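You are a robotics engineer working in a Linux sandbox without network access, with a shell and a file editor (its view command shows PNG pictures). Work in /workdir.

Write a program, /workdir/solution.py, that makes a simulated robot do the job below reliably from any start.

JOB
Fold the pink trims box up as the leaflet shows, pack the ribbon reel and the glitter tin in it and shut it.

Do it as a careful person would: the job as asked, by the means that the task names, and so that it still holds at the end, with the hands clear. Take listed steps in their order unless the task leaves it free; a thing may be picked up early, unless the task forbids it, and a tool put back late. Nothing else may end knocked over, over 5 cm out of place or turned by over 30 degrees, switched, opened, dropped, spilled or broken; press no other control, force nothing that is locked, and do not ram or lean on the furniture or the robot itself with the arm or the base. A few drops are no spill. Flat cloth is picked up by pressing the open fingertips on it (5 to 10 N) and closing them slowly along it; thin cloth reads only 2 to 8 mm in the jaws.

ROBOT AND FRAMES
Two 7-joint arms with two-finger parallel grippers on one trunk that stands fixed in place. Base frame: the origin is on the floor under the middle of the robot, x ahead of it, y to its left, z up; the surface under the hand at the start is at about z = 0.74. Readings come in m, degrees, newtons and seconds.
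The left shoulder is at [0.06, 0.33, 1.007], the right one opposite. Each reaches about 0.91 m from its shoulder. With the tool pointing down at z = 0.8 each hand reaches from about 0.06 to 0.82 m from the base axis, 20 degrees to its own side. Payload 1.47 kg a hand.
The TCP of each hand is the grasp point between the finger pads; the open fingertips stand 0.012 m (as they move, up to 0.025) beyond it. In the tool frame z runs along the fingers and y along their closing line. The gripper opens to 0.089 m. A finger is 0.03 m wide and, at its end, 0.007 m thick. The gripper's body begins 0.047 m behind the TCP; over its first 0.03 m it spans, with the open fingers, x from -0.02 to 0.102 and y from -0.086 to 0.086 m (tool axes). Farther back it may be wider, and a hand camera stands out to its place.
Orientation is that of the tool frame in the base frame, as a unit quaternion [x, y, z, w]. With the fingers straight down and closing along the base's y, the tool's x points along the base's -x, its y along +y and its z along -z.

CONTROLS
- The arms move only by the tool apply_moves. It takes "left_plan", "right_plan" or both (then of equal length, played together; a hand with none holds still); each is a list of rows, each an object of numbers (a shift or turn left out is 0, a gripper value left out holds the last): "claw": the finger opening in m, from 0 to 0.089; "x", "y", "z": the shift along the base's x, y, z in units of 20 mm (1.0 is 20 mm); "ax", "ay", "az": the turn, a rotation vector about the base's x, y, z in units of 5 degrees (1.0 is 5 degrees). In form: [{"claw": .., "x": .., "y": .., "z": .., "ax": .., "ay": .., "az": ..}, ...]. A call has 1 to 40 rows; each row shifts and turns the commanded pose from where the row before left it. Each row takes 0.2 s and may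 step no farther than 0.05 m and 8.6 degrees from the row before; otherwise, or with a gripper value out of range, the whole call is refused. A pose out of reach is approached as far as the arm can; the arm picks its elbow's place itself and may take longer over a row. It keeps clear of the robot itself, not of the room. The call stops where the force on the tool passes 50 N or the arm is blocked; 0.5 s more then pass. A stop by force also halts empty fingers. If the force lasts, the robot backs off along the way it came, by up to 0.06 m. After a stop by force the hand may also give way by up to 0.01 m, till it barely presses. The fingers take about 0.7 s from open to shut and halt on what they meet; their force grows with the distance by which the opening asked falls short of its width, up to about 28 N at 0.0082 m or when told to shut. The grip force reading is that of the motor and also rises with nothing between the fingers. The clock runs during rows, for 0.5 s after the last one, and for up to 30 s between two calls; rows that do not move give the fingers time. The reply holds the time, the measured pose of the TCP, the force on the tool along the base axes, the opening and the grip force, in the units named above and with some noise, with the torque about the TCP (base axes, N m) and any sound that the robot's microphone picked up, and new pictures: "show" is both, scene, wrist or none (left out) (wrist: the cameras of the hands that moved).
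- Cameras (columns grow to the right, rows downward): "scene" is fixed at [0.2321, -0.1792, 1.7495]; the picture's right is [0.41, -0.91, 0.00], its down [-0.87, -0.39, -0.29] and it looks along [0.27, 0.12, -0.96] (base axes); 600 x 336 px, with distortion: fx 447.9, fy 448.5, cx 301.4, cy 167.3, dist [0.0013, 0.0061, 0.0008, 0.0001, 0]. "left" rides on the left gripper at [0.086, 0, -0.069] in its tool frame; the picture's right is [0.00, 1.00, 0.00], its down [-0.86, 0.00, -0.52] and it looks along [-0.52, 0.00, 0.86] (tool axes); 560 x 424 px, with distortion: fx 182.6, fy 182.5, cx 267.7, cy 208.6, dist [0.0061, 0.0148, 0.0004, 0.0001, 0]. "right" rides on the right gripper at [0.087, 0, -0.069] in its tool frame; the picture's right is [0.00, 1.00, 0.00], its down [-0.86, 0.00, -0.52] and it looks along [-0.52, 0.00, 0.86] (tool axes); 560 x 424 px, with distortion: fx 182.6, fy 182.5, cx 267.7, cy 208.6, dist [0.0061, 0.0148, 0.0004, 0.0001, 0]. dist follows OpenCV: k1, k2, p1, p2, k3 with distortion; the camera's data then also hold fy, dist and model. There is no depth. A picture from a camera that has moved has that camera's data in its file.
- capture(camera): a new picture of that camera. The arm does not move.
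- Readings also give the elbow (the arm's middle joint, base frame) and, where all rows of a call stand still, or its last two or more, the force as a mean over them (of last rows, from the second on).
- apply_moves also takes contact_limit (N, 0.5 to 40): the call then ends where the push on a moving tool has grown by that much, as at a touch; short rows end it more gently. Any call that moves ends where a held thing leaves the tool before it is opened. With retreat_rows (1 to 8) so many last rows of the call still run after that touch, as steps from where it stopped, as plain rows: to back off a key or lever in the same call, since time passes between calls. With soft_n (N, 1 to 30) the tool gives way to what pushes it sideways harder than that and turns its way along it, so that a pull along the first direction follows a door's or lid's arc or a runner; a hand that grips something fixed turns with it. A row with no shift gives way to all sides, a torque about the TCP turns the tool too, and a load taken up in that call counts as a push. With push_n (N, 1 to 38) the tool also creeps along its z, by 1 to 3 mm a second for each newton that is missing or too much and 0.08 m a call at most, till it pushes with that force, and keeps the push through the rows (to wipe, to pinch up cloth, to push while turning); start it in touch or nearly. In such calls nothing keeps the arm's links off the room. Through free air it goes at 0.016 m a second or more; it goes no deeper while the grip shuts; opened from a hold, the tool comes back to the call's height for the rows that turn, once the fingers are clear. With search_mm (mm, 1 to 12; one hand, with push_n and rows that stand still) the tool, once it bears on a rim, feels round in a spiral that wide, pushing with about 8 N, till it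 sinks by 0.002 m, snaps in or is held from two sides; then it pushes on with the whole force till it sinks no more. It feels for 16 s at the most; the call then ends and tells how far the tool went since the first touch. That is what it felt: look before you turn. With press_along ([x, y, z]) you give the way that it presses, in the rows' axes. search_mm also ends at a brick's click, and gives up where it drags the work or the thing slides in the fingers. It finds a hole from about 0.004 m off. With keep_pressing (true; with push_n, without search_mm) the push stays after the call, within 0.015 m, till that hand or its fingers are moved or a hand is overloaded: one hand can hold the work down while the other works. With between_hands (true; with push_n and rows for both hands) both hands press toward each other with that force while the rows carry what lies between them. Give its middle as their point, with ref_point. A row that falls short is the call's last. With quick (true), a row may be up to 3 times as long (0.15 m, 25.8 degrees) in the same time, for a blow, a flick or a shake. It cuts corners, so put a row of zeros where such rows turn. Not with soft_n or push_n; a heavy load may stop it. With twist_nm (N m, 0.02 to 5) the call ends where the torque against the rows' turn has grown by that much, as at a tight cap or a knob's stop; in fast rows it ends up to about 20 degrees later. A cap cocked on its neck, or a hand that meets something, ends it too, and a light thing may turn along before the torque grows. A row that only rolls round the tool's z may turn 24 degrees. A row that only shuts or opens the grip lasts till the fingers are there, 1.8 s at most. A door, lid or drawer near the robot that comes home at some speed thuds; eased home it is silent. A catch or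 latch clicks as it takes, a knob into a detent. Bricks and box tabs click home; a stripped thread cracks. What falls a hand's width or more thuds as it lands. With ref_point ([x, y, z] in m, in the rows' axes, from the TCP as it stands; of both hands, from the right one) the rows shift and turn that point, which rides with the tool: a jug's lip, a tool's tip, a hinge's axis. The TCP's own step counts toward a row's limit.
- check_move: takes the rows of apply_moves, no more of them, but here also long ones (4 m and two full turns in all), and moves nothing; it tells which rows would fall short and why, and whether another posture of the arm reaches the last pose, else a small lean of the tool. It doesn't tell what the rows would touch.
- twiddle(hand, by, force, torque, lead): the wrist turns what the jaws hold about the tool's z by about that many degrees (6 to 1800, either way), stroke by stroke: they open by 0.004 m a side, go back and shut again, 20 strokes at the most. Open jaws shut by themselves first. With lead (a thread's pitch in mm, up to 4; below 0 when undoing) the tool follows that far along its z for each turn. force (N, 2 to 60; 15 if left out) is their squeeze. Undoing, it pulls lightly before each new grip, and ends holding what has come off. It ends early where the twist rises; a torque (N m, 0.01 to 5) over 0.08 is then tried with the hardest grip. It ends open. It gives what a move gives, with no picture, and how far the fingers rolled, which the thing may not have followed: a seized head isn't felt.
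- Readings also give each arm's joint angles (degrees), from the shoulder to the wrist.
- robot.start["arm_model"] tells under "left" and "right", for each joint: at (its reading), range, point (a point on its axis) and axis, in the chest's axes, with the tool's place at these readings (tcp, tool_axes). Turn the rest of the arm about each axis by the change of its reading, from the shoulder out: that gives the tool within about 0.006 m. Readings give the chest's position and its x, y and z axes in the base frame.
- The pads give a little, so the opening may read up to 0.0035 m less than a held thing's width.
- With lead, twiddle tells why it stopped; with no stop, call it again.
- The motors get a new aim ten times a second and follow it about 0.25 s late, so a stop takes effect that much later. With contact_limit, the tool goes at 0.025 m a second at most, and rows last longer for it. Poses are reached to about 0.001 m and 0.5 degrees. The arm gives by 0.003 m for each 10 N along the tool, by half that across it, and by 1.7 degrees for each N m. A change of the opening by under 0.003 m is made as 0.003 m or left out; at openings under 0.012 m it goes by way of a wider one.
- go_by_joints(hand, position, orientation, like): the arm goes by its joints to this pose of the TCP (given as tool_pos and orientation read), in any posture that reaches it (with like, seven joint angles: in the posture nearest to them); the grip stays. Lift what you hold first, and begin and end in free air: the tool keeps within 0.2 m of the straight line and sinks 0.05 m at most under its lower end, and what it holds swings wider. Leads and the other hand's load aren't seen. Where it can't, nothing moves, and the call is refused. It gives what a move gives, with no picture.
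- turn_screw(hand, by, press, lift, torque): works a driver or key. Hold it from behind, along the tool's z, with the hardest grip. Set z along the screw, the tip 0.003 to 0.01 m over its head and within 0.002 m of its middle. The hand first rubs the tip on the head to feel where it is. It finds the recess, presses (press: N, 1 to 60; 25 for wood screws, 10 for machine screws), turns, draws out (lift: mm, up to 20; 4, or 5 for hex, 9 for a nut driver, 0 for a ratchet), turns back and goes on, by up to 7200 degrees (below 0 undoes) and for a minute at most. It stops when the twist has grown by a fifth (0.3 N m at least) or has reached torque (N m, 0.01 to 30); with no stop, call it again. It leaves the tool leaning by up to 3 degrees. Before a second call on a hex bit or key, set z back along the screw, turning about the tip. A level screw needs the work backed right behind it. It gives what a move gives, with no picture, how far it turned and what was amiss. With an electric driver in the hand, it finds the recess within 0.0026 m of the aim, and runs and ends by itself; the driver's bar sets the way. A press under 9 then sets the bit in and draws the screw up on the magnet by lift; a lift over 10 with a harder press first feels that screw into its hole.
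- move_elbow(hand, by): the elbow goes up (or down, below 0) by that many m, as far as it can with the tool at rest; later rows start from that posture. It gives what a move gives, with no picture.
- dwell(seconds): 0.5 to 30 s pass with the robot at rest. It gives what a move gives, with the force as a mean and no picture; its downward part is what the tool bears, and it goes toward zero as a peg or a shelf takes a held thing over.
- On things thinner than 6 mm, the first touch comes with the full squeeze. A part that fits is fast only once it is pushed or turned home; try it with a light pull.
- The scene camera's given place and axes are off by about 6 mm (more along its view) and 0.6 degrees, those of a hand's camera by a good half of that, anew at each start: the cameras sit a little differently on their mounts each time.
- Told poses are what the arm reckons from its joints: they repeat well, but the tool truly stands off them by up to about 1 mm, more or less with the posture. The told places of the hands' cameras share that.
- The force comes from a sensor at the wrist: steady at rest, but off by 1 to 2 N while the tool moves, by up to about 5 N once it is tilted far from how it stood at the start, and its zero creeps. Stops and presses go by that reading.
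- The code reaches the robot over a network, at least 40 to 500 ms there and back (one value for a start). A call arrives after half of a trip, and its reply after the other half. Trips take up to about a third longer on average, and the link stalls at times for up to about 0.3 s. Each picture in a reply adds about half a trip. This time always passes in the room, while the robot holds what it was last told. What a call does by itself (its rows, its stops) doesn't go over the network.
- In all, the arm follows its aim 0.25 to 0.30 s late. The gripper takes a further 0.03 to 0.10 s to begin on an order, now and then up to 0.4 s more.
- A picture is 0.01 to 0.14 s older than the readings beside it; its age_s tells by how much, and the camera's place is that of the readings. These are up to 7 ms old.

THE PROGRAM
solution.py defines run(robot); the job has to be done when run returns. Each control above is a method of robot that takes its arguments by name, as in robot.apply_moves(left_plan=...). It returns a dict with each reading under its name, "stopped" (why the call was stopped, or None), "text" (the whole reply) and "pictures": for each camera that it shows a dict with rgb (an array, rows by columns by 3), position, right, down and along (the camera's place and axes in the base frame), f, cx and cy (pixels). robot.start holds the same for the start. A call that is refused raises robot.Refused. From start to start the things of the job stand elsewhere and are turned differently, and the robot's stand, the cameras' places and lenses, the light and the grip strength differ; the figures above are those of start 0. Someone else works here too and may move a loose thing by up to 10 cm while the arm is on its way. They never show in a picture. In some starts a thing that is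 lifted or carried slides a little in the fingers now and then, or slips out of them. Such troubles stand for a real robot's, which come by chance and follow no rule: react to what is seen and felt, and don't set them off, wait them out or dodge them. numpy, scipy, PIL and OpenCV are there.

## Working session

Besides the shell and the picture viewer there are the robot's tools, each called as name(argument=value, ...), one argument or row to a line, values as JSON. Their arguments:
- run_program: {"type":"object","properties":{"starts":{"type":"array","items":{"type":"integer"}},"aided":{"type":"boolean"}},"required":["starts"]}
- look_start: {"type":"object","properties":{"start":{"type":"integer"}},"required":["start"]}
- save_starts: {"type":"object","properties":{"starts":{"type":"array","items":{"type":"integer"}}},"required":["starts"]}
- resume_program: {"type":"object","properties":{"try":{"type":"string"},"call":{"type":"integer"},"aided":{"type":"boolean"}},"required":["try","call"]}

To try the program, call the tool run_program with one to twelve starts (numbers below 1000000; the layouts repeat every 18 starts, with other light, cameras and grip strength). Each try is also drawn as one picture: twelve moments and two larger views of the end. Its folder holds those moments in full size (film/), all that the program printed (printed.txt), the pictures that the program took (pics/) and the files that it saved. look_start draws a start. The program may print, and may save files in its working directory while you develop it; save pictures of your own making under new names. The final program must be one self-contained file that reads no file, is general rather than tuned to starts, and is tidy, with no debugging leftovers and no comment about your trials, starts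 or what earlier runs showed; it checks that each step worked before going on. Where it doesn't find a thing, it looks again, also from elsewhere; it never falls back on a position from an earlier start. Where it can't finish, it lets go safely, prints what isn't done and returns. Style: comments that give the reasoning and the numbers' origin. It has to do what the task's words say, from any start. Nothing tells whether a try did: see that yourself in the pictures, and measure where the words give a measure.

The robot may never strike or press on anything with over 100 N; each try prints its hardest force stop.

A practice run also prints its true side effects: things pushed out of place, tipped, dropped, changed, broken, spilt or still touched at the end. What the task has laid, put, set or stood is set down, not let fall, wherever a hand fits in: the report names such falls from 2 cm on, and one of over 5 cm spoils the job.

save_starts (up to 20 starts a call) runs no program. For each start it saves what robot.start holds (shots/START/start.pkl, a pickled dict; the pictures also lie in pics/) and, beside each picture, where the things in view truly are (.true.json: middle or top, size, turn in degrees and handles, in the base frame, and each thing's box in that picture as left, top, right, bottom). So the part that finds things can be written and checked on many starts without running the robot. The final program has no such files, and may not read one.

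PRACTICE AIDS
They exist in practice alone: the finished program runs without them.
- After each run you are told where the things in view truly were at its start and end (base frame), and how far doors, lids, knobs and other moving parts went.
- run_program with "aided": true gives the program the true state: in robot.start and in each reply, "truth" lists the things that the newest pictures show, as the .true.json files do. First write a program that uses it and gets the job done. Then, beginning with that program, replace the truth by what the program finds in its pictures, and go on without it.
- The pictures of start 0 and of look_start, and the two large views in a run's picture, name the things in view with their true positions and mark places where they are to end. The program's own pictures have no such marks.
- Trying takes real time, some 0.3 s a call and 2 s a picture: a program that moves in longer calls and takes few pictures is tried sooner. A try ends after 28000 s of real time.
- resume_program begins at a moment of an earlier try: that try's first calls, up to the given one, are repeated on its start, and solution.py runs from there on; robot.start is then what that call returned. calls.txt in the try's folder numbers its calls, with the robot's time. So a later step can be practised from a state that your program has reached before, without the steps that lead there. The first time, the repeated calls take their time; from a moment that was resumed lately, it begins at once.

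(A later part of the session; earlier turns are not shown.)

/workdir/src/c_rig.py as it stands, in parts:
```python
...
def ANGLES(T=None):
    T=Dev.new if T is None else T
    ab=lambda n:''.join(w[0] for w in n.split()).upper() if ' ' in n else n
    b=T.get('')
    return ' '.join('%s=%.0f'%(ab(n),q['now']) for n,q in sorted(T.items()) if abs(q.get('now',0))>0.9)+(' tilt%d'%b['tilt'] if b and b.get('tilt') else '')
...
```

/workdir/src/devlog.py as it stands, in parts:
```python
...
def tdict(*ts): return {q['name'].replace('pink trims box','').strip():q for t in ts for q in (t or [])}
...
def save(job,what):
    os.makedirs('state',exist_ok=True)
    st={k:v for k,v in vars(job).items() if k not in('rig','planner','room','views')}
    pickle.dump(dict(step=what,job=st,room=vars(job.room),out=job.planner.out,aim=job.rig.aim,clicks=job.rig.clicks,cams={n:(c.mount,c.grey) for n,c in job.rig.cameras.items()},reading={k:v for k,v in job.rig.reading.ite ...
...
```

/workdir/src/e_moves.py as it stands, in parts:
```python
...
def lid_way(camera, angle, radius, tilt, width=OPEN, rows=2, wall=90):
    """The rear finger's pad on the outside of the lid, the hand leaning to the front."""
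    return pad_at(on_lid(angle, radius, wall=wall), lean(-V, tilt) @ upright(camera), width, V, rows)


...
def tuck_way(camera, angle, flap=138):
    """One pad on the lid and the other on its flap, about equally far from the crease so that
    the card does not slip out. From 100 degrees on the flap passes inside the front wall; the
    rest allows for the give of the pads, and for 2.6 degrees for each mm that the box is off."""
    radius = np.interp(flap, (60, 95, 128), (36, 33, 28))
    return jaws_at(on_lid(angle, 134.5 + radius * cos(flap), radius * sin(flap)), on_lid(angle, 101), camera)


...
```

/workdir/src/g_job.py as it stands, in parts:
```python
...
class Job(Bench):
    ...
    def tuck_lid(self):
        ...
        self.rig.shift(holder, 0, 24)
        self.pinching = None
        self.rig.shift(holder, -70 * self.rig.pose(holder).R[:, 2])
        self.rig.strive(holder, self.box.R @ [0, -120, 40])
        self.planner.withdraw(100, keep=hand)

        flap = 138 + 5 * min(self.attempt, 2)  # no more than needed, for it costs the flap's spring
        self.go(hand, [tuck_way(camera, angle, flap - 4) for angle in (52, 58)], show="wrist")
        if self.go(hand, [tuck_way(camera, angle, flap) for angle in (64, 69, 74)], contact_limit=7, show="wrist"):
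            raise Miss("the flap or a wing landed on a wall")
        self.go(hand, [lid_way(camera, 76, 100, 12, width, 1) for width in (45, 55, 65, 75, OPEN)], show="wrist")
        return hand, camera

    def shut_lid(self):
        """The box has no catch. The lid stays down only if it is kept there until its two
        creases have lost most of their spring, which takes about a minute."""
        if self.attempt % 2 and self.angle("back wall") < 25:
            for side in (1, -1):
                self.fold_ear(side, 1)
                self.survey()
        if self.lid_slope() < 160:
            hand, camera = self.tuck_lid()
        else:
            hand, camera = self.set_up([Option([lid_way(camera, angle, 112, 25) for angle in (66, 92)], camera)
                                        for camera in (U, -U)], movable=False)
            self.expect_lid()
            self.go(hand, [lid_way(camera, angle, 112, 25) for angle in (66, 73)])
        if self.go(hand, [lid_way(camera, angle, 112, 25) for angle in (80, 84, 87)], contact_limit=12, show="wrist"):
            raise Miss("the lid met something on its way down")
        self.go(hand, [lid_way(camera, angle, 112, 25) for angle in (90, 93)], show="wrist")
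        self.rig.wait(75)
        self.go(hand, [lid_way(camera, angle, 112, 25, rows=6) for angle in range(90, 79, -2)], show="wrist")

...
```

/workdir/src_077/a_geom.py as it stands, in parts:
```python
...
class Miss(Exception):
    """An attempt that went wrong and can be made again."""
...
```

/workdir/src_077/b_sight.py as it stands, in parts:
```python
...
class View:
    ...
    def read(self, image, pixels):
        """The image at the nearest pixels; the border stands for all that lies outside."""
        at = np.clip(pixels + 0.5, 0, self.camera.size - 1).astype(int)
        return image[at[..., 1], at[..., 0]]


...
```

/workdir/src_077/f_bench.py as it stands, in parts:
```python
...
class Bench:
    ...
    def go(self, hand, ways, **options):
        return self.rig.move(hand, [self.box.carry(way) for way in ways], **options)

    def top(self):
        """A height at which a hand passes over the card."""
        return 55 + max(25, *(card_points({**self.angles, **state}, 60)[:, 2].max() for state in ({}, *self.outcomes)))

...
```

```bash
cd /workdir && cat src/a_geom.py src/devlog.py
```

```text
import re
from collections import namedtuple
from functools import partial
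from itertools import product

import cv2
import numpy as np
from scipy.spatial.transform import Rotation

# Lengths are in mm and angles in degrees; metres appear only where the robot is addressed.
# Two frames are used, both with z = 0 on the table: the room (the robot's base axes) and
# the box (origin in the middle of its base, U along the front wall, V toward the lid).
U, V, Z = np.eye(3)
TABLE = 740.0
HANDS = ("left", "right")
OPEN = 89.0


class Miss(Exception):
    """An attempt that went wrong and can be made again."""


class GiveUp(Exception):
    """A step that cannot be completed; the text says which."""


def other(hand):
    return HANDS[hand == "left"]


def unit(vector):
    return np.asarray(vector, float) / np.linalg.norm(vector)


def sin(degrees):
    return np.sin(np.radians(degrees))


def cos(degrees):
    return np.cos(np.radians(degrees))


def wrap(degrees):
    return (degrees + 180) % 360 - 180


def heading(degrees):
    return np.array([cos(degrees), sin(degrees), 0.0])


def turn(axis, degrees):
    return Rotation.from_rotvec(unit(axis) * degrees, degrees=True).as_matrix()


def lean(toward, degrees):
    """The rotation that tips an upright hand's wrist toward a level direction."""
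    return turn(np.cross(Z, toward), degrees)


def upright(camera):
    """Tool axes with the fingers straight down and the camera on the given side."""
    return np.column_stack([camera, np.cross(-Z, camera), -Z])


def tip_reach(width):
    """How far the fingertips stand beyond the TCP: they swing on a 55 mm crank."""
    return -29.9 + 55 * np.sqrt(1 - ((width - 18) / 110) ** 2)


# A pose of a hand: TCP, tool axes, opening, and the least number of rows to take to it.
Way = namedtuple("Way", "p R width rows", defaults=[1])


def tips_at(point, R, width, rows=1, offset=(0, 0)):
    """The pose that puts the middle between the fingertips (plus a tool x, y offset) at a point."""
    return Way(np.asarray(point, float) - R @ [*offset, tip_reach(width)], R, width, rows)


def pad_at(point, R, width, side, rows=1, corner=np.zeros(3)):
    """The pose that puts the end of the pad of the finger on `side` at a point: the middle
    of that 30 mm edge, or its corner in the direction `corner`."""
    offset = 15 * np.sign(R[:, 0] @ corner), width / 2 * np.sign(R[:, 1] @ side)
    return tips_at(point, R, width, rows, offset)


def raised(way, by):
    return way._replace(p=way.p + by * Z, rows=1)


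class Place(namedtuple("Place", "x y yaw")):
    """Where a thing lies on the table."""

    @property
    def R(self):
        c, s = cos(self.yaw), sin(self.yaw)
        return np.array([[c, -s, 0], [s, c, 0], [0, 0, 1]])

    def to_room(self, points):
        return np.asarray(points, float) @ self.R.T + [self.x, self.y, 0]

    def from_room(self, points):
        return (np.asarray(points, float) - [self.x, self.y, 0]) @ self.R

    def carry(self, way):
        return way._replace(p=self.to_room(way.p), R=self.R @ way.R)


# ---------------------------------------------------------------------------------------
# The blank, as measured on its pictures. The card is 3 mm thick and folds about its middle.

CARD = 3.0
SIDE_HINGE, SIDE_EDGE = 91.5, 145.0
EAR_HINGE = 68.0
WALL_HINGE, WALL_HEIGHT = 71.5, 53.3
FRONT_EDGE = 183.0
WING_HINGE, WING_EDGE = 87.0, 132.6
FLAP_HINGE, FLAP_EDGE = 257.8, 303.0

# A panel hangs on its parent by a crease through `hinge`; `out` points away from the crease.
Panel = namedtuple("Panel", "parent hinge out outline")


def mirrored(half):
    return half + [(-u, v) for u, v in half[::-1]]


def make_panels():
    panels = {
        "base": Panel(None, (0, 0), V, mirrored([(91.5, -71.5), (91.5, 71.5)])),
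        "front wall": Panel("base", (0, -71.5), -V, mirrored([(93, -124.3), (93, -71.5)])),
        "wall top": Panel("front wall", (0, -124.3), -V, mirrored([(93, -131.5), (93, -124.3)])),
        "inner wall": Panel("wall top", (0, -131.5), -V, mirrored(
            [(35, -183.3), (35, -186.4), (66, -186.4), (66, -183.3), (86.5, -183.3), (89.4, -131.5)])),
        "back wall": Panel("base", (0, 71.5), V, mirrored([(92, 71.5), (92, 124.8)])),
        "lid": Panel("back wall", (0, 124.8), V, mirrored([(87, 124.8), (87, 257.8)])),
        "lid flap": Panel("lid", (0, 257.8), V, mirrored([(82.5, 257.8), (71.2, 303)])),
    }
    ear = [(94.5, 68), (143.3, 68), (143.3, 108.5), (133.5, 129.1), (94.5, 129.1)]
    wing = [(87, 130), (109.5, 143), (123.5, 161), (132.6, 181), (132.6, 234.5), (87, 252)]
    for s, name in ((1, "right"), (-1, "left")):
        panels[name + " side"] = Panel("base", (s * 91.5, 0), s * U, [
            (s * 91.5, -68), (s * 145, -68), (s * 145, 68), (s * 91.5, 68)])
        panels[name + " lid wing"] = Panel("lid", (s * 87, 0), s * U, [(s * u, v) for u, v in wing])
        for e, end in ((1, "back"), (-1, "front")):
            panels[f"{name} {end} ear"] = Panel(
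                name + " side", (0, e * 68), e * V, [(s * u, e * v) for u, v in ear])
    return panels


PANELS = make_panels()
# The rolled front wall locks itself and the sides, at these angles by its outline.
ROLLED = {"front wall": 88, "wall top": 82, "inner wall": 97,
          "left side": 90, "right side": 90, "left front ear": 90, "right front ear": 90}


def named(sign):
    return "right" if sign > 0 else "left"


def is_rolled(angles):
    return angles.get("inner wall", 0) > 85


def fold(angles):
    """For each panel, the rotation and shift that take it from the flat blank to its place."""
    frames = {}
    for name, panel in PANELS.items():
        R, shift = frames.get(panel.parent, (np.eye(3), np.zeros(3)))
        angle = angles.get(name, 0)
        if angle:
            hinge = np.array([*panel.hinge, CARD / 2])
            bend = turn(np.cross(panel.out, Z), angle)
            R, shift = R @ bend, R @ (hinge - bend @ hinge) + shift
        frames[name] = R, shift
    return frames


def along_outline(outline, spacing):
    """Points at most `spacing` apart round a closed outline."""
    corners = np.array(outline, float)
    return np.vstack([np.linspace(a, b, int(np.linalg.norm(b - a) / spacing) + 1, endpoint=False)
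                      for a, b in zip(corners, np.roll(corners, -1, 0))])


def card_points(angles, spacing=15):
    """Points on the rims of all panels, in the box frame."""
    points = []
    for name, (R, shift) in fold(angles).items():
        rim = along_outline(PANELS[name].outline, spacing)
        points.append(np.column_stack([rim, np.full(len(rim), CARD / 2)]) @ R.T + shift)
    return np.vstack(points)
import time,pickle,json,os
from e_moves import *
PIV={'':(0,0),'left side':(-91.5,0),'right side':(91.5,0),'back wall':(0,71.5),'front wall':(0,-71.5),'inside':(0,2),'lid':(0,124.8),'lid flap':(0,257.8),'wall top':(0,-124.3),'inner wall':(0,-131.5)}
def tplace(T):
    A=[];B=[]
    for n,p in PIV.items():
        if n in T:
            q=T[n]; c=q.get('pivot') or q.get('centre') or q.get('top')
            if abs(p[1])>100 and c[2]>0.743: continue
            A.append(p); B.append(np.array(c[:2])*1000)
    if len(A)<3:
        q=T.get(''); return q and Place(q['centre'][0]*1000,q['centre'][1]*1000,q['yaw'])
    A=np.array(A)@[1,1j]; B=np.array(B)@[1,1j]
    th=np.angle(((B-B.mean())*(A-A.mean()).conj()).sum()); o=B.mean()-np.exp(1j*th)*A.mean()
    return Place(o.real,o.imag,np.degrees(th))
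def tdict(*ts): return {q['name'].replace('pink trims box','').strip():q for t in ts for q in (t or [])}
T0=time.time()
def SEEN(job,what,box,fitted,share,views):
    T=tdict(*[getattr(v,'truth',None) for v in views]); B=tplace(T)
    ab=lambda n:''.join(w[0] for w in n.split()).upper() if ' ' in n else n
    o='%s %.0f %.0f %.1f share %.2f/%d'%(what,*box,share,len(LAST['misses']))
    if B: o+=' err%s %.1f'%(B.from_room([box.x,box.y,0])[:2],wrap(box.yaw-B.yaw))
    if what!='glance': o+=' | '+' '.join('%s=%s/%s'%(ab(n),'%.0f'%fitted[n] if n in fitted else '-','%.0f'%T[n]['now'] if n in T and 'now' in T[n] else '?') for n in PANELS if n in fitted or abs(T.get(n,{}).get('now',0))>1.5)
    if what=='survey' and len(job.outcomes)>1:
        i=np.argsort(-LAST['scores'])[:3]; o+=' | best '+' '.join('%s:%.0f'%('/'.join('%d'%a for a in LAST['states'][k].values()),LAST['scores'][k]-LAST['scores'][0]) for k in i)
    SAY(o)
    if Dev.keep: keep(job,what,views)
def PLANNED(job,plan):
    work,hold,spare=plan
    if not work: return SAY('plan none')
    d=work.option.detail
    o='plan %s %s score %.0f spare %.0f'%(work.hand,('hinge%s along%s cam%s'%(d.hinge[:2],d.along[:2],d.camera[:2]) if isinstance(d,Edge) else ''),job.planner.score,spare)
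    if hold: w=hold.option.ways[-1]; o+=' hold %s z%s x%s'%(hold.option.detail.point,(w.R[:,2]*100).round(),(w.R[:,0]*100).round())
    SAY(o)
def FOUND(what,place,score,views):
    if what.split()[0] in('ribbon','glitter'): return
    T=tdict(*[getattr(v,'truth',None) for v in views]); q=[q for n,q in T.items() if n and what in n]
    o='found %s %s %.2f'%(what,np.array(place),score)
    if q and what not in('box','leaflet'): q=q[0]; o+=' err %s true z %.0f tilt %s'%(np.array(place[:2])-np.array(q['centre'][:2])*1000,q['centre'][2]*1000-740,q.get('tilt'))
    SAY(o)
def disc_text(spots,T):
    o=''
    for place,score in DISCS[-2:]:
        if place is None: continue
        near=[(np.linalg.norm(np.array(T[n]['centre'][:2])*1000-place[:2]),n) for n in('ribbon reel','glitter tin') if n in T]
        e,n=min(near) if near else (999,'? ?')
        o+=' %.2f:%s'%(score,'%s~%.1f'%(n.split()[1],e) if e<25 else 'NONE(%d,%d)'%place[:2])
    if len(spots)==2 and 'ribbon reel' in T and np.linalg.norm(np.array(T['ribbon reel']['centre'][:2])*1000-spots[0][:2])>25: o+=' ORDER'
    DISCS.clear(); return o
def FOUND_DISCS(what,spots,views):
    SAY('discs',what,len(spots),disc_text(spots,tdict(*[getattr(v,'truth',None) for v in views])))
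    if Dev.keep: keep(Dev.job,'discs_'+what,views)
def END(job):
    SAY('===== end real %.0f sim %.0f'%(time.time()-T0,job.rig.reading['time']))
def keep(job,what,views):
    os.makedirs('seen',exist_ok=True)
    pickle.dump(dict(what=what,box=job.box and tuple(job.box),angles=dict(job.angles),outcomes=job.outcomes,pinching=job.pinching,views=[v.raw for v in views],cams={n:(c.mount,c.grey) for n,c in job.rig.cameras.items()}),open('seen/%03d_%s.pkl'%(Dev.n,what),'wb'))
Dev.step=None; Dev.resume=None
Dev.first=lambda steps:[w for w,_,_ in steps].index(Dev.step) if Dev.step else 0
def STEP(job,what):
    SAY('=====',what,job.attempt,'real %.0f sim %.0f'%(time.time()-T0,job.rig.reading['time']))
    save(job,what)
    if Dev.stop and Dev.stop in what or job.attempt>=Dev.tries: raise GiveUp('dev stop')
def save(job,what):
    os.makedirs('state',exist_ok=True)
    st={k:v for k,v in vars(job).items() if k not in('rig','planner','room','views')}
    pickle.dump(dict(step=what,job=st,room=vars(job.room),out=job.planner.out,aim=job.rig.aim,clicks=job.rig.clicks,cams={n:(c.mount,c.grey) for n,c in job.rig.cameras.items()},reading={k:v for k,v in job.rig.reading.items() if k not in('pictures','truth')},model=Dev.model),open('state/%03d.pkl'%Dev.n,'wb'))
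Dev.offset=None; Dev.slow=False; Dev.tries=9; Dev.keep=True; Dev.scan=False; Dev.stop=None; Dev.model=None
class Spy:
    """counts calls, remembers truth"""
    def __init__(s,robot,state=None):
        s._r=robot; s.Refused=robot.Refused; s.start=dict(robot.start)
        if state: s.start={**state['reading'],**state['model']}
        Dev.model={k:s.start[k] for k in('arm_model','chest axes','chest position')}
    def __getattr__(s,n):
        f=getattr(s._r,n)
        def g(**k):
            Dev.n+=1
            r=f(**k)
            if r.get('pictures'): Dev.new=tdict(r.get('truth')); Dev.last=r
            return r
        return g
_view=Rig.view
def view(self,name,picture=None):
    picture=picture or self.robot.capture(camera=name)['pictures'][name]
    if name not in self.cameras and name in getattr(Dev,'cams',{}):
        c=self.cameras[name]=Camera(name,picture); c.mount,c.grey=Dev.cams[name]
    v=_view(self,name,picture); v.truth=Dev.last.get('truth'); v.name=name
    p=dict(picture); p['png']=cv2.imencode('.png',p.pop('rgb'))[1]
    v.raw=dict(cam=name,pic=p,truth=v.truth,balls=np.vstack([np.column_stack([self.arms[h].balls(self.joints(h),self.pose(h).width)[0],ARM_RADII]) for h in HANDS]))
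    return v
Rig.view=view
def make(Job,robot):
    import glob
    if isinstance(Dev.resume,str):
        fs=[f for f in glob.glob('/workdir/runs/%s*/state/*.pkl'%Dev.resume) for r in [pickle.load(open(f,'rb'))['reading']] if abs(r['time']-robot.start['time'])<40 and np.abs(np.subtract(r['right_joint angles']+r['left_joint angles'],robot.start['right_joint angles']+robot.start['left_joint angles'])).max()<1]
        f=min(fs,key=lambda f:abs(pickle.load(open(f,'rb'))['reading']['time']-robot.start['time'])); Dev.resume=f.split('/')[3],int(f[-7:-4])
    run,call=Dev.resume or (None,0)
    st=pickle.load(open(glob.glob('/workdir/runs/%s/state/%03d.pkl'%(run,call))[0],'rb')) if run else None
    Dev.n=call; job=Dev.job=Job(Spy(robot,st))
    if st:
        vars(job).update(st['job']); vars(job.room).update(st['room']); job.planner.out=st['out']; job.rig.aim=st['aim']; job.rig.clicks=st['clicks']; Dev.cams=st['cams']; Dev.step=st['step'].replace('crease the inner wall','roll the inner wall over')
    if Dev.foreign is not None:
        rig=job.rig; rig.reading=robot.start; rig.aim={h:rig.pose(h) for h in HANDS}; job.planner.out=list(HANDS); job.views=[]
        job.outcomes=Dev.foreign; job.survey()
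    return job
Dev.foreign=Dev.offset2=None
```

```bash
cd /workdir && cat src/f_bench.py; cat tmp/probe4.py; cat tmp/sh.sh
```

```text
from e_moves import *

# ---------------------------------------------------------------------------------------
# What all steps have in common: looking at the box, holding it, and moving it within reach.

ATTEMPTS = 6
DOWN = [0.0, 0.0, -1.0]
EASY = 18.0  # with less to spare than this, the box is first slid to a handier place
# Where the hands look from when a thing is not in the pictures so far.
LOOKOUTS = [((430, -180), U), ((430, 150), U), ((620, -150), -U), ((600, 150), -U), ((380, -380), U)]

# Where the box is held, and which side is pinched there (0: it is pressed down instead).
Hold = namedtuple("Hold", "point side")


class Bench:
    def __init__(self, robot):
        self.rig, self.room = Rig(robot), Room()
        self.planner = Planner(self.rig, self.room)
        self.box = self.board = None
        self.angles = {}  # of the panels that are off the table
        self.outcomes = []  # how the last attempt may have left them, the hoped-for way first
        self.views = []  # from the last survey
        self.pinching = None  # the hand that has a side between its fingers, and that side
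        self.carrying = None  # the hand that has the reel or the tin, and a pose over a place for it
        self.stowed = []  # where in the box things have been set down
        self.attempt = 0
        self.dice = np.random.default_rng(0)

    def angle(self, name):
        return self.angles.get(name, 0)

    def go(self, hand, ways, **options):
        return self.rig.move(hand, [self.box.carry(way) for way in ways], **options)

    def top(self):
        """A height at which a hand passes over the card."""
        return 55 + max(25, *(card_points({**self.angles, **state}, 60)[:, 2].max() for state in ({}, *self.outcomes)))

    def hover(self, way, top=None):
        return raised(way, max(0, (top or self.top()) - underside(way)))

    def put_down(self):
        """Take what is carried to the place meant for it, and lower it until it touches."""
        hand, over = self.carrying
        pose = self.rig.pose(hand)
        if pose.width > DISC_WIDTH - 6:
            self.rig.move(hand, [raised(over, max(0, pose.p[2] - over.p[2])), over], holding=True)
            self.rig.shift(hand, (tip_reach(pose.width) - over.p[2]) * Z, contact_limit=3, holding=True)
            self.rig.shift(hand, 0, pose.width + 12)
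        self.carrying = None

    def let_go(self):
        """Put down what is carried, free the card and send both hands away."""
        if self.carrying:
            self.put_down()
        if self.pinching:
            hand = self.pinching[0]
            self.planner.withdraw(self.top(), keep=hand)
            self.rig.shift(hand, 0, 46, rows=4)
            self.pinching = None
        self.planner.withdraw(self.top())

    # -- looking

    def look_at(self, target, sides, height=300, hands=HANDS, slant=0):
        """A picture of a spot in the room from above, if possible from one of the given sides
        and with the hand leaning by `slant`."""
        height = max(height, self.top() + 110)
        options = [Option([view_way(np.array([*target[:2], 0]), heading(angle), tilt, height)], angle,
                          0.4 * abs(tilt - slant) + 15 * (1 - max(heading(angle) @ side for side in sides)))
                   for angle, tilt in product(range(0, 360, 15), (0, 15, 30))]
        for tries_left in (2, 1, 0):
            choice = self.planner.choose(Place(0, 0, 0), options, hands=hands).work
            self.planner.withdraw(self.top())
            try:
                self.planner.enter(Place(0, 0, 0), choice)
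                return self.rig.view(choice.hand)
            except Miss:
                if not (choice and tries_left):
                    raise
                # The robot's own guard may refuse a pose close to its body; so look from elsewhere.
                options = [option for option in options if abs(wrap(option.detail - choice.option.detail)) > 40]

    def seek(self, what, find, least, views):
        """Find a thing in the views, or else in further ones taken from elsewhere."""
        place, score = find(views)
        for target, side in LOOKOUTS:
            if score >= least:
                break
            SAY('seek', what, np.array(place), '%.2f' % score)  #DEV
            views = [*views[-2:], self.look_at(target, [side])]
            place, score = find(views)
        FOUND(what, place, score, views)  #DEV
        if score < least:
            raise GiveUp(f"the {what} is nowhere to be seen")
        return place

    def look_round(self):
        """Find everything. The flat blank, seen from several sides, also tells how the cameras
        sit on their mounts."""
        self.let_go()
        views = [self.rig.view("scene")]
        box = self.seek("box", lambda views: find_box(views, {}), 0.85, views)
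        for hand, angle in product(HANDS, (0, 120, 240)):
            views.append(self.look_at(box.to_room(60 * V), [heading(angle)], hands=[hand]))
        box = find_box(views[1:], {})[0]
        box, _, share = fit_box(views, box, {}, list(self.rig.cameras.values()), (16, 12, 9, 6, 4, 3, 3))
        SEEN(self, 'calib', box, {}, share, views)  #DEV
        if share < 0.85:
            for camera in self.rig.cameras.values():
                camera.mount = np.zeros(6)
            raise Miss("the pictures of the blank do not agree")
        self.room.leaflet = self.seek("leaflet", find_leaflet, 0.55, views)
        self.note_board(self.seek("board", find_board, 0.8, views))
        self.room.table_front = min(self.board.to_room(rectangle(*BOARD_HALF, 90))[:, 0].min(), box.x - 110)
        self.box = box

    def note_board(self, board, load=DISC_HEIGHT):
        """Hands and box keep clear of the board, and of `load` mm over it."""
        self.board = board
        self.room.blocks["board"] = board, BOARD_HALF, BOARD_TOP + load

    def survey(self):
        """With the hands away, see where the box is and what the last attempt did to it."""
        for _ in range(ATTEMPTS):
            try:
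                self.let_go()
                views = [self.rig.view("scene"), self.look_at(self.box.to_room(50 * V), [self.box.R @ U, self.box.R @ -U])]
                if self.outcomes and "lid" in self.outcomes[0]:  # from above, a raised lid is seen edge on
                    views += [self.look_at(self.box, [self.box.R @ side], 200, slant=30) for side in (U, -U)]
                state, box, fitted, share = recognise(views, self.box, self.angles, self.outcomes or [{}])
                SEEN(self, 'survey', box, fitted, share, views)  #DEV
                if share > 0.7:
                    self.angles.update({name: fitted.get(name, 0) for name in state})
                    self.box, self.outcomes, self.views = box, [], views
                    board, score = find_board(views[:2])  # someone may have moved it
                    if score > 0.85:
                        self.note_board(board)
                    return
                self.box = self.seek("box", lambda views: find_box(views, {**self.angles, **state}), 0.7, views)
            except Miss as miss:
                print(f"While looking at the box: {miss}.")
        raise GiveUp("the box does not look as it should")

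    def glance(self, hand, ignore=9):
        """From just above the work: is the box still there? One close picture may be off by up to
        8 mm where raised card fills it, so shifts below `ignore` are put down to the picture."""
        angles = dict(self.angles)
        if self.pinching:
            angles[named(self.pinching[1]) + " side"] = 90
        views = [self.rig.view(hand)]
        box, fitted, share = max((fit_box(views, self.box, angles, reaches=reaches)
                                  for reaches in ((5, 3, 3), (12, 9, 6, 4, 3))), key=lambda fit: fit[2])
        SEEN(self, 'glance', box, fitted, share, views)  #DEV
        shift = np.subtract(box, self.box)
        size = np.linalg.norm(shift * [1, 1, 2])  # a degree is 2 mm at the rim
        if share < 0.55 or size > 15:
            raise Miss("the box is not where it was")
        if size > ignore:
            # As a rule such a picture is good to 2 mm and a survey to 1, so small shifts count for little.
            self.box = Place(*(self.box + shift * size ** 2 / (size ** 2 + 2.5 ** 2)))

    # -- holding

    def raised_card(self, sweeps):
        card = np.vstack([card_points({**self.angles, **state}, 12) for state in ({}, *sweeps)])
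        return card[card[:, 2] > 12]

    def presses(self, points, sweeps):
        """Ways of pressing on one of the points, clear of the card in the states `sweeps`."""
        poses, top = list(pressing_poses(np.array(points, float))), self.top()
        room = gaps(hand_balls(*zip(*(way[:3] for way, _, _ in poses))), HAND_RADII, self.raised_card(sweeps))
        return [Option([self.hover(way, top), way], Hold(point, 0), 0.12 * tilt + max(0, 20 - 2 * gap))
                for (way, point, tilt), gap in zip(poses, room) if gap > 0]

    def pinches(self, sides, spots, toward, tilts, sweeps=()):
        """Ways of pinching a side at one of the spots (v, z), the hand leaning along it."""
        options, top = [], self.top()
        width = 36 if is_rolled(self.angles) else 56  # once locked, the sides stand upright
        for side in sides:
            card = self.raised_card([{**state, named(side) + " side": 90} for state in ({}, *sweeps)])
            # The fingers straddle their own wall, upright or still leaning outward.
            others = card[card[:, 0] * side < SIDE_HINGE - 14]
            for (v, z), tilt, camera in product(spots, tilts, (V, -V)):
                point, R = np.array([side * SIDE_HINGE, v, z]), lean(toward, tilt) @ upright(camera)
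                wide, shut = tips_at(point + 3 * side * U, R, width), tips_at(point, R, 0, 3)
                balls = hand_balls(*zip(wide[:3], shut[:3]))
                gap = min(gaps(balls[:, :FINGER_BALLS], HAND_RADII[:FINGER_BALLS] - 3, others).min(),
                          gaps(balls[:, FINGER_BALLS:], HAND_RADII[FINGER_BALLS:], card).min())
                if gap > -2:
                    options.append(Option([self.hover(wide, top), wide, shut], Hold(point, side),
                                          0.12 * abs(tilt) + max(0, 10 - 2 * gap)))
        return options

    def press(self, hand, pose, force):
        if self.go(hand, [raised(pose, 62)]) or self.go(hand, [raised(pose, 3)], contact_limit=5):
            raise Miss("the holding hand met something on its way down")
        free = self.rig.force(hand)
        press = dict(push_n=force, keep_pressing=True, press_along=DOWN)
        self.rig.shift(hand, 0, rows=4, **press)
        # A leaning hand also pushes sideways, which would use up the friction; it gives 1 mm for 2 N.
        self.rig.shift(hand, (self.rig.force(hand) - free) * [0.5, 0.5, 0], rows=3, **press)

    def pinch(self, hand, side, wide, shut):
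        if self.go(hand, [raised(wide, 45)]) or self.go(hand, [wide], contact_limit=5):
            raise Miss("the holding hand met something on its way down")
        self.pinching = hand, side
        # The fingertips reach farther as they close, so the hand backs off step by step.
        closing = [Way(wide.p + (shut.p - wide.p) * np.sqrt(part), wide.R, wide.width * (1 - part))
                   for part in (0.2, 0.4, 0.6, 0.75)]
        self.go(hand, [*closing, shut])
        if not 1.5 < self.rig.pose(hand).width < 7:
            raise Miss("the fingers did not get hold of the side")

    def plan(self, works, holds=None, pairing=None, movable=True):
        """Choose how to do a thing; if it is hard to reach, slide the box to a better place first.
        Later attempts add chance to the handicaps, so that they try other ways."""
        def shaken(options):
            return [option._replace(handicap=option.handicap + self.dice.uniform(0, 8 * self.attempt))
                    for option in options]

        top = self.top()
        works = shaken([option._replace(ways=[self.hover(option.ways[0], top), *option.ways]) for option in works])
        holds = holds and shaken(holds)
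        plan = self.planner.choose(self.box, works, holds, pairing)
        if movable and plan.spare < EASY and self.raised_sides():
            best, way_there = plan.spare + 8, None
            for route in self.routes():
                spare = self.planner.choose(route[-1], works, holds, pairing).spare
                SAY('  place', np.array(route[-1]), 'spare %.0f, here %.0f' % (spare, plan.spare))  #DEV
                if spare > best:
                    best, way_there = spare, route
                if best > EASY + 8:
                    break
            if way_there:
                self.drag(way_there)
                plan = self.planner.choose(self.box, works, holds, pairing)
        PLANNED(self, plan)  #DEV
        return plan

    def set_up(self, works, holds=None, pairing=None, press=22, movable=True):
        """Take hold of the box, and bring the working hand over the start of its path."""
        work, hold, _ = self.plan(works, holds, pairing, movable)
        self.planner.withdraw(self.top())
        if hold:
            self.planner.enter(self.box, hold)
            self.glance(hold.hand)
            if hold.option.detail.side:
                self.pinch(hold.hand, hold.option.detail.side, *hold.option.ways[1:])
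            else:
                self.press(hold.hand, hold.option.ways[1], press)
        self.planner.enter(self.box, work)
        # A press shifts the box by up to 6 mm. A pinch does not; but once the walls are locked,
        # the close picture of the lid is the better one.
        refine = hold and (not hold.option.detail.side or is_rolled(self.angles))
        self.glance(work.hand, 0 if refine else 9)
        self.go(work.hand, work.option.ways[:1])
        return work.hand, work.option.detail

    # -- moving the box

    def raised_sides(self):
        return [side for side in (1, -1) if self.angle(named(side) + " side") > 55]

    def clearances(self, places):
        """For rows of x, y and yaw: the gap between the card and the other things."""
        x, y, yaw = np.transpose(places)[:, :, None]
        u, v, z = card_points(self.angles, 30).T
        spots = np.dstack([x + cos(yaw) * u - sin(yaw) * v, y + sin(yaw) * u + cos(yaw) * v, z + 0 * x])
        return self.room.gaps(spots).min(1)

    def routes(self):
        """Clear routes to some different places for the box, the handiest first. By the arms'
        model, all steps are easy with the box square to the robot, 450 mm ahead, its lid 160 mm
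        to the right or 80 mm to the left, and 225 mm or more before the leaflet."""
        square = self.box.yaw - wrap(2 * self.box.yaw) / 2
        places = np.array(list(product(np.arange(self.room.table_front + 110, 660, 15), range(-360, 120, 15),
                                       square + np.array([0, -20, 20, -40, 40]))))
        places = places[self.clearances(places) > 15]
        x, y, yaw = places.T
        cramping = np.maximum(0, 225 + self.room.leaflet.from_room(places * [1, 1, 0])[:, 0])
        costs = np.abs(x - 450) + np.abs(y + 40 + 70 * cos(square)) + 2 * np.abs(yaw - square) + 2 * cramping
        parts = np.linspace(0, 1, 7)[1:, None]
        start = np.array(self.box)
        least = min(8, self.clearances([start])[0])
        for _ in range(14):
            if not np.isfinite(costs).any():
                return
            goal = places[costs.argmin()]
            costs[np.linalg.norm((places - goal) * [1, 1, 2.4], axis=1) < 45] = np.inf
            for bulge in product((0, -20, 20, -45), (0, -25, 25, -55)):
                route = start + (goal - start) * parts + 4 * parts * (1 - parts) * [*bulge, 0]
                if self.clearances(route).min() >= least:
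                    yield [Place(*place) for place in route]
                    break

    def drag(self, route):
        """Take the box by a raised side and slide it along a route."""
        def along(way):
            return [Way(self.box.from_room(place.to_room(way.p)), self.box.R.T @ place.R @ way.R, way.width)
                    for place in route]

        pinches = self.pinches(self.raised_sides(), [(0, 28)], V, (0, -20, 20))
        hand, (side, wide, shut) = self.set_up([
            Option([wide, shut, *along(shut)[1::2], along(above)[-1]], (hold.side, wide, shut), handicap)
            for (above, wide, shut), hold, handicap, _ in pinches], movable=False)
        self.pinch(hand, side, wide, shut)
        self.go(hand, along(raised(shut, 0.5)), step=15, swing=2)
        self.box = route[-1]
        self.survey()

    def until(self, what, done, attempt):
        """Make attempts at a step until it is seen to be done."""
        self.planner.failed = []
        for self.attempt in range(ATTEMPTS):
            if done():
                return
            STEP(self, what)  #DEV
            try:
                attempt()
            except Miss as miss:
                print(f"While trying to {what}: {miss}.")
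                SAY('MISS', miss)  #DEV
                self.planner.failed.append(self.planner.latest)
            if self.box:
                self.survey()
        if not done():
            raise GiveUp(f"{ATTEMPTS} attempts to {what} failed")

#DEV
from devlog import *
import sys; sys.path.insert(0,'/workdir/src')
from g_job import *
def tuck(camera, angle, flap, rear):
    radius = np.interp(flap, (60, 95, 128), (36, 33, 28))
    return jaws_at(on_lid(angle, 134.5 + radius * cos(flap), radius * sin(flap)), on_lid(angle, rear), camera)
def trial(robot,off,rear,f0,f1):
    job=make(Job,robot); rig=job.rig
    rs=[robot.capture(camera=c) for c in ('scene','left','right')]
    T=tdict(*[r.get('truth') for r in rs]); B=tplace(T)
    hand=max(HANDS,key=lambda h:rig.pose(h).width); holder=other(hand)
    rig.aim[holder]=rig.aim[holder]._replace(width=0)
    camera=U*np.sign((B.R.T@rig.pose(hand).R[:,0])[0])
    job.box=Place(*B.to_room(off)[:2],B.yaw)
    go=lambda ways,**k: job.go(hand,ways,show='wrist',**k)
    go([lid_way(camera, 46, radius, tilt) for radius, tilt in ((107, 0), (rear, -14))])
    go([tuck(camera, 46, flap,rear) for flap in (50, 65, 80, 95, 112, f0)])
    rig.shift(holder, 0, 24); rig.shift(holder, -70 * rig.pose(holder).R[:, 2]); rig.shift(holder, B.R @ [0, -120, 40])
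    rig.wait(2)
    fl=lambda a:np.interp(a,(46,69),(f0,f1))
    go([tuck(camera,a,fl(a),rear) for a in (52,58)])
    go([tuck(camera,a,fl(a),rear) for a in (64,69)],contact_limit=7)
    go([tuck(camera,a,fl(a),rear) for a in (74,)],contact_limit=7)
    go([lid_way(camera, 76, 100, 12, width, 1) for width in (45, 55, 65, 75, OPEN)])
    go([lid_way(camera, a, 112, 25) for a in (80,84,87)],contact_limit=12)
    for l in open('dev.txt'):
        if 'lid=' in l: print(re.sub(r'(FW|IW|L.E|R.E|LS|RS|WT)=\d+ ','',l.strip()))
#!/bin/bash
# sh.sh run from to
awk "/$2/,/$3/" /workdir/runs/$1/dev.txt | grep -v jump | sed 's/LBE=[0-9]* //; s/RBE=[0-9]* //; s/; the commanded pose is now the measured one//; s/the force on the tool passed its limit at/LIMIT/; s/(the readings are from after the stop)//; s/stopped in row/row/; s/the held thing left the tool/LEFT/; s/ (left hand)//; s/ (right hand)//' | cut -c1-${4:-170}
```

```bash
cd /workdir && ls runs | tail -20; tmp/sh.sh 091_start308 "lid up" "MISS" 230; ls runs/091_start308 runs/091_start308/pics | head -80
```

```text
076_start315
076_start316
076_start317
077_start307
077_start308
077_start311
078_start308
079_start308
080_start308
081_start307
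082_start307
083_start311
084_start307
085_start307
086_start307
087_start308
088_start308
089_start308
090_start308
091_start308
#405 lid up [    0.  -7066.2]
#406   r tip[ -0.2 -43.1 136.8] e[-0.4  0.2  0.1] F[0.1 0.8 0.1] w89 BW=90 FW=90 IW=97 LFE=90 LLW=99 LS=89 lid=42 LF=76 RLW=99 RS=90 WT=82 box[-0.3 -6.8]
#407   r tip[ -0.2 -14.5 123.2] e[-0.1 -1.   0.1] F[ 0.3 -0.7  1.8] w27 BW=88 FW=90 IW=97 LFE=90 LLW=99 LS=89 lid=46 LF=134 RLW=99 RS=90 WT=82 box[ 0.  -6.3]
#408   l tip[ 91.7 -25.2  31.8] e[-0.2  0.1  0.2] F[ 1.   0.7 -0.3] w24
#409   l tip[ 92.  -74.   81.6] e[ 0.7 -0.1 -0.4] F[ 1.2  0.2 -0.1] w24
#410   l tip[  91.9 -194.4  122.3] e[ 0.7 -0.5  0.3] F[ 1.2  0.5 -0.2] w24
#412   r tip[ -0.3 -25.4 104.5] e[-0.3 -0.5  0.4] F[0.3 0.5 0.9] w26 BW=90 FW=90 IW=97 LFE=90 LLW=99 LS=89 lid=56 LF=133 RLW=99 RS=90 WT=82 box[-0.3 -1.2]
#413   r tip[ -0.2 -34.9  76.1] e[-0.2 -0.8  0. ] F[-0.5  1.1  0.9] w25 BW=90 FW=90 IW=97 LFE=90 LLW=99 LS=89 lid=73 LF=135 RLW=99 RS=90 WT=82 box[-0.3 -0.2]
#414   r tip[ -1.7 -67.5  78. ] e[-1.7  1.   6.7] F[ 3.2  4.4 16. ] w89 BW=90 FW=90 IW=97 LFE=90 LLW=99 LS=89 lid=70 LF=97 RLW=99 RS=90 WT=82 box[-1.9 -1.1]
#415   r tip[ -2.9 -74.5  70. ] e[-2.8  6.5 26.9] F[ 0.5 -0.2  0.7] w89 BW=90 FW=90 IW=92 LFE=90 LLW=99 LS=89 lid=70 LF=82 RLW=99 RS=90 WT=88 box[ -2.6 -14.5] :: row 3: TOUCH
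#415 MISS the lid met something on its way down
#441 lid up [    0.  -6993.8]
#442   r tip[ -0.1 -42.9 137. ] e[-0.1  0.4  0.3] F[0.5 0.  0.1] w89 BW=80 FW=90 IW=92 LFE=90 LLW=99 LS=89 lid=56 LF=81 RLW=99 RS=90 WT=88 box[ 0. -7.]
#443   r tip[ -0.3 -14.7 124.1] e[-0.3 -0.9  1. ] F[ 0.  -1.9  2.2] w28 BW=80 FW=90 IW=92 LFE=90 LLW=99 LS=89 lid=57 LF=120 RLW=99 RS=90 WT=88 box[-0.  -6.3]
#444   l tip[ 91.9 -24.4  31.4] e[ 0.1  0.  -0.2] F[ 1.   0.5 -0.4] w24
#445   l tip[ 91.9 -73.7  81.7] e[ 0.1 -0.5 -0.1] F[ 1.8  0.4 -0.1] w24
#446   l tip[  91.8 -194.1  122.1] e[ 0.  -0.9  0.2] F[ 0.9  0.4 -0.4] w24
#448   r tip[ -0.1 -23.3 104.6] e[-0.1  0.6  0.1] F[-0.6  0.6  0.7] w24 BW=85 FW=90 IW=92 LFE=90 LLW=98 LS=89 lid=64 LF=130 RLW=97 RS=90 WT=88 box[0.8 1.3]
#449   r tip[  0.2 -33.3  77.3] e[ 0.1 -0.1  0.4] F[-0.7  0.4  0.7] w23 BW=88 FW=90 IW=92 LFE=90 LLW=98 LS=89 lid=76 LF=129 RLW=97 RS=90 WT=88 box[0.8 5. ]
#450   r tip[ -1.5 -67.3  79.1] e[-1.5  1.2  7.8] F[ 2.1  4.7 15.2] w89 BW=89 FW=89 IW=92 LFE=90 LLW=98 LS=89 lid=72 LF=95 RLW=97 RS=90 WT=88 box[-1.   2.5]
#451   r tip[ -2.9 -70.1  74.4] e[-2.8 11.7 31.6] F[-0.   0.8  0.8] w89 BW=90 FW=90 LFE=90 LLW=98 LS=89 lid=71 LF=82 RLW=97 RS=90 WT=88 box[-1.5 -4.5] :: row 2: TOUCH
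#451 MISS the lid met something on its way down
runs/091_start308:
calls.txt
dev.txt
film
film.png
joints.txt
pics
printed.txt
seen
solution.py
state

runs/091_start308/pics:
421_left.json
421_left.png
425_left.json
425_left.png
434_scene.json
434_scene.png
436_right.json
436_right.png
440_left.json
440_left.png
445_right.json
445_right.png
455_right.json
455_right.png
456_scene.json
456_scene.png
457_right.json
457_right.png
458_right.json
458_right.png
459_right.json
459_right.png
464_right.json
464_right.png
465_right.json
465_right.png
466_right.json
466_right.png
467_right.json
467_right.png
470_scene.json
470_scene.png
472_right.json
472_right.png
476_left.json
476_left.png
479_right.json
479_right.png
483_left.json
483_left.png
488_right.json
488_right.png
492_right.json
492_right.png
493_scene.json
493_scene.png
494_right.json
494_right.png
495_right.json
495_right.png
496_right.json
496_right.png
501_right.json
501_right.png
502_right.json
502_right.png
503_right.json
503_right.png
504_right.json
504_right.png
507_scene.json
507_scene.png
509_right.json
509_right.png
513_left.json
513_left.png
516_right.json
```

```bash
cd /workdir && python -c "
from PIL import Image
fs=['459','464','465','466','467']
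ims=[Image.open('runs/091_start308/pics/%s_right.png'%f) for f in fs[1:]]
W,H=ims[0].size
m=Image.new('RGB',(W*2,H*2))
for i,im in enumerate(ims): m.paste(im,((i%2)*W,(i//2)*H))
m.save('m.png')"; grep -n "" runs/091_start308/calls.txt | tail -5 | cut -c1-200
```

```text
467:467 1127.4 s dwell
468:468 1158.1 s dwell
469:469 1188.8 s dwell
470:470 1219.6 s dwell
471:471 1219.8 s capture
```

View /workdir/m.png

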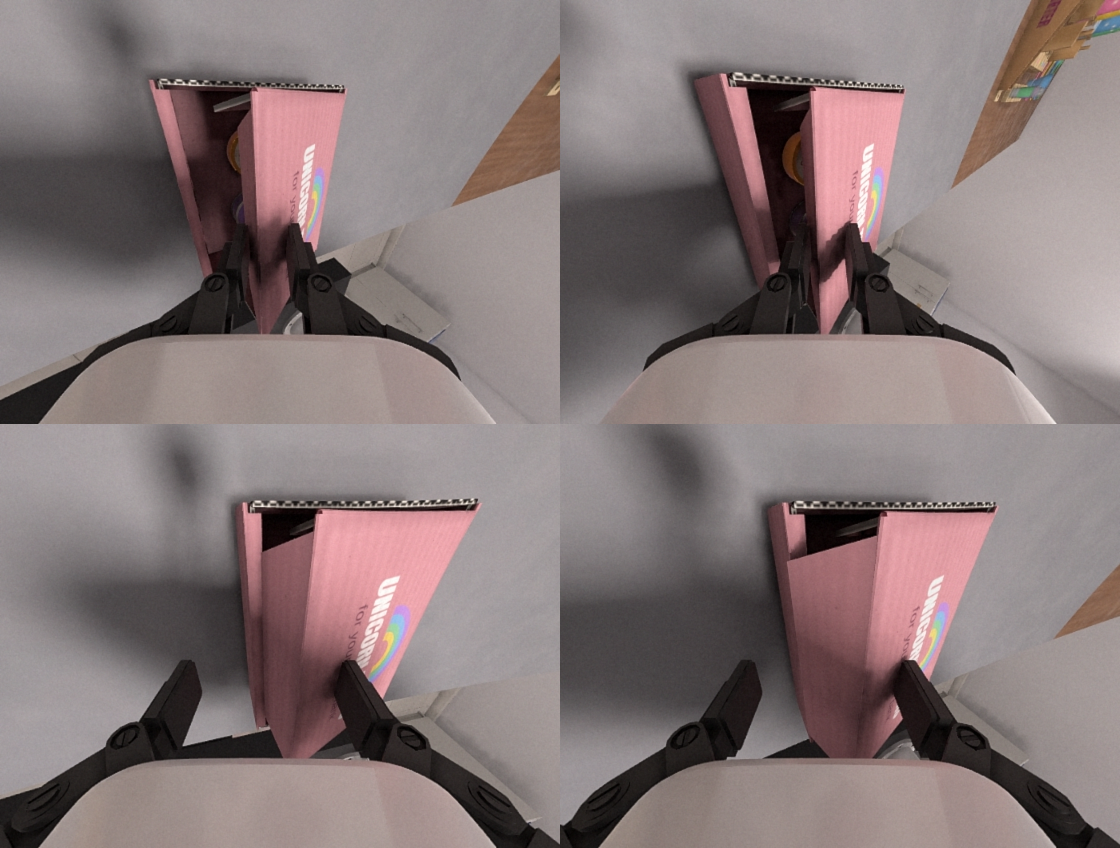

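```bash
cd /workdir && python - <<'E'
s=open('src/g_job.py').read()
old=s[s.index("        if self.go(hand, [tuck_way(camera, angle, flap) for angle in (64, 69, 74)]"):s.index("        return hand, camera\n\n    def shut_lid")]
new='''        if self.go(hand, [tuck_way(camera, angle, flap) for angle in (64, 69, 73, 77)], contact_limit=7, show="wrist"):
            raise Miss("the flap or a wing landed on a wall")
        # Above 70 degrees the freed flap would spring onto the wall's top. So the rear pad keeps
        # the lid down while the hand turns upright about it and opens, a little with each row.
        self.go(hand, [lid_way(camera, 79, 101, tilt, width, 1) for tilt, width in (
            (36, 28), (28, 31), (20, 35), (12, 41))], show="wrist")  #DEV
        self.go(hand, [lid_way(camera, 79, 101, tilt, width, 1) for tilt, width in (  #DEV
            (12, 50), (12, 60), (12, 70), (12, 80), (12, OPEN))], show="wrist")
'''
s=s.replace(old,new)
s=s.replace("for angle in (80, 84, 87)], contact_limit=12","for angle in (81, 84, 87)], contact_limit=12")
open('src/g_job.py','w').write(s)
E
cat > solution.py <<'E'
import sys; sys.path.insert(0,'/workdir/src')
from g_job import *
Dev.resume=('077_start308',369); Dev.offset=Dev.offset2=[0,7,0]; Dev.tries=2
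_run=run
def run(robot):
    _run(robot)
    for _ in range(6): robot.dwell(seconds=30)
    print(ANGLES(tdict(robot.capture(camera='scene')['truth'])))
E
```

```text
(no output)
```

resume_program(
  try="077_start308",
  call=369,
  aided=true,
)

```text
start 308: the program ran to its end; ended at 1405 s after 151 calls; force stops 0; side effects: none; picture: runs/092_start308/film.png
truly, at the start (base frame, m): pink trims box middle [0.459, -0.156, 0.741], turned 169.0 degrees; ribbon reel middle [0.476, 0.114, 0.755], turned -115.0 degrees; pink trims box inside top [0.458, -0.157, 0.743], turned 169.0 degrees; glitter tin middle [0.557, 0.076, 0.754], turned -115.0 degrees; pink trims box back wall middle [0.44, -0.252, 0.741], turned to -0.0 degrees (shut 90.0, open 0.0); pink trims box right side middle [0.343, -0.133, 0.741], turned to -0.0 degrees (shut 90.0, open 0.0); ribbon board middle [0.517, 0.095, 0.743], turned -115.0 degrees; pink trims box right back ear middle [0.325, -0.229, 0.741], turned to 0.0 degrees (shut 90.0, open 0.0); pink trims box front wall middle [0.477, -0.059, 0.741], turned to -0.0 degrees (shut 90.0, open 0.0); pink trims box left side middle [0.575, -0.178, 0.741], turned to -0.0 degrees (shut 90.0, open 0.0); pink trims box right front ear middle [0.361, -0.038, 0.741], turned to -0.0 degrees (shut 90.0, open 0.0); pink trims box wall top middle [0.483, -0.03, 0.741], turned to -0.0 degrees (shut 90.0, open 0.0); pink trims box left back ear middle [0.556, -0.273, 0.741], turned to 0.0 degrees (shut 90.0, open 0.0); pink trims box lid middle [0.423, -0.343, 0.741], turned to 0.0 degrees (shut 90.0, open 0.0); pink trims box inner wall middle [0.488, -0.001, 0.741], turned to -0.0 degrees (shut 90.0, open 0.0);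 pink trims box right lid wing middle [0.317, -0.327, 0.741], turned to 0.0 degrees (shut 90.0, open 0.0)
truly, at the end (base frame, m): pink trims box right back ear middle [0.402, -0.265, 0.768], turned to 91.9 degrees (shut 90.0, open 0.0); ribbon board middle [0.517, 0.095, 0.743], turned -115.0 degrees; pink trims box back wall middle [0.464, -0.268, 0.768], turned to 87.8 degrees (shut 90.0, open 0.0); pink trims box right lid wing middle [0.377, -0.203, 0.775], turned to 98.6 degrees (shut 90.0, open 0.0); pink trims box right side middle [0.37, -0.199, 0.768], turned to 89.9 degrees (shut 90.0, open 0.0)
truly, parts that move: pink trims box back wall turns from 90 (shut) to 0 (open) degrees: -0 at the start, -0 to 90.7 on the way, 87.8 at the end; pink trims box right side turns from 90 (shut) to 0 (open) degrees: -0 at the start, -0 to 90.2 on the way, 89.9 at the end; pink trims box right back ear turns from 90 (shut) to 0 (open) degrees: 0 at the start, 0 to 162.4 on the way, 91.9 at the end; pink trims box front wall turns from 90 (shut) to 0 (open) degrees: -0 at the start, -0 to 89.5 on the way, 89.5 at the end; pink trims box left side turns from 90 (shut) to 0 (open) degrees: -0 at the start, -0 to 89.9 on the way, 89.9 at the end; pink trims box right front ear turns from 90 (shut) to 0 (open) degrees: -0 at the start, -0 to 89.6 on the way, 89.6 at the end; pink trims box wall top turns from 90 (shut) to 0 (open) degrees: -0 at the start, -0 to 82 on the way, 82 at the end; pink trims box left back ear turns from 90 (shut) to 0 (open) degrees: 0 at the start, 0 to 161.8 on the way, 91.9 at the end
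While trying to shut the lid: the finger found no edge to lift.
The box is folded, packed and shut.
BW=88 RLW=99 RS=90
```

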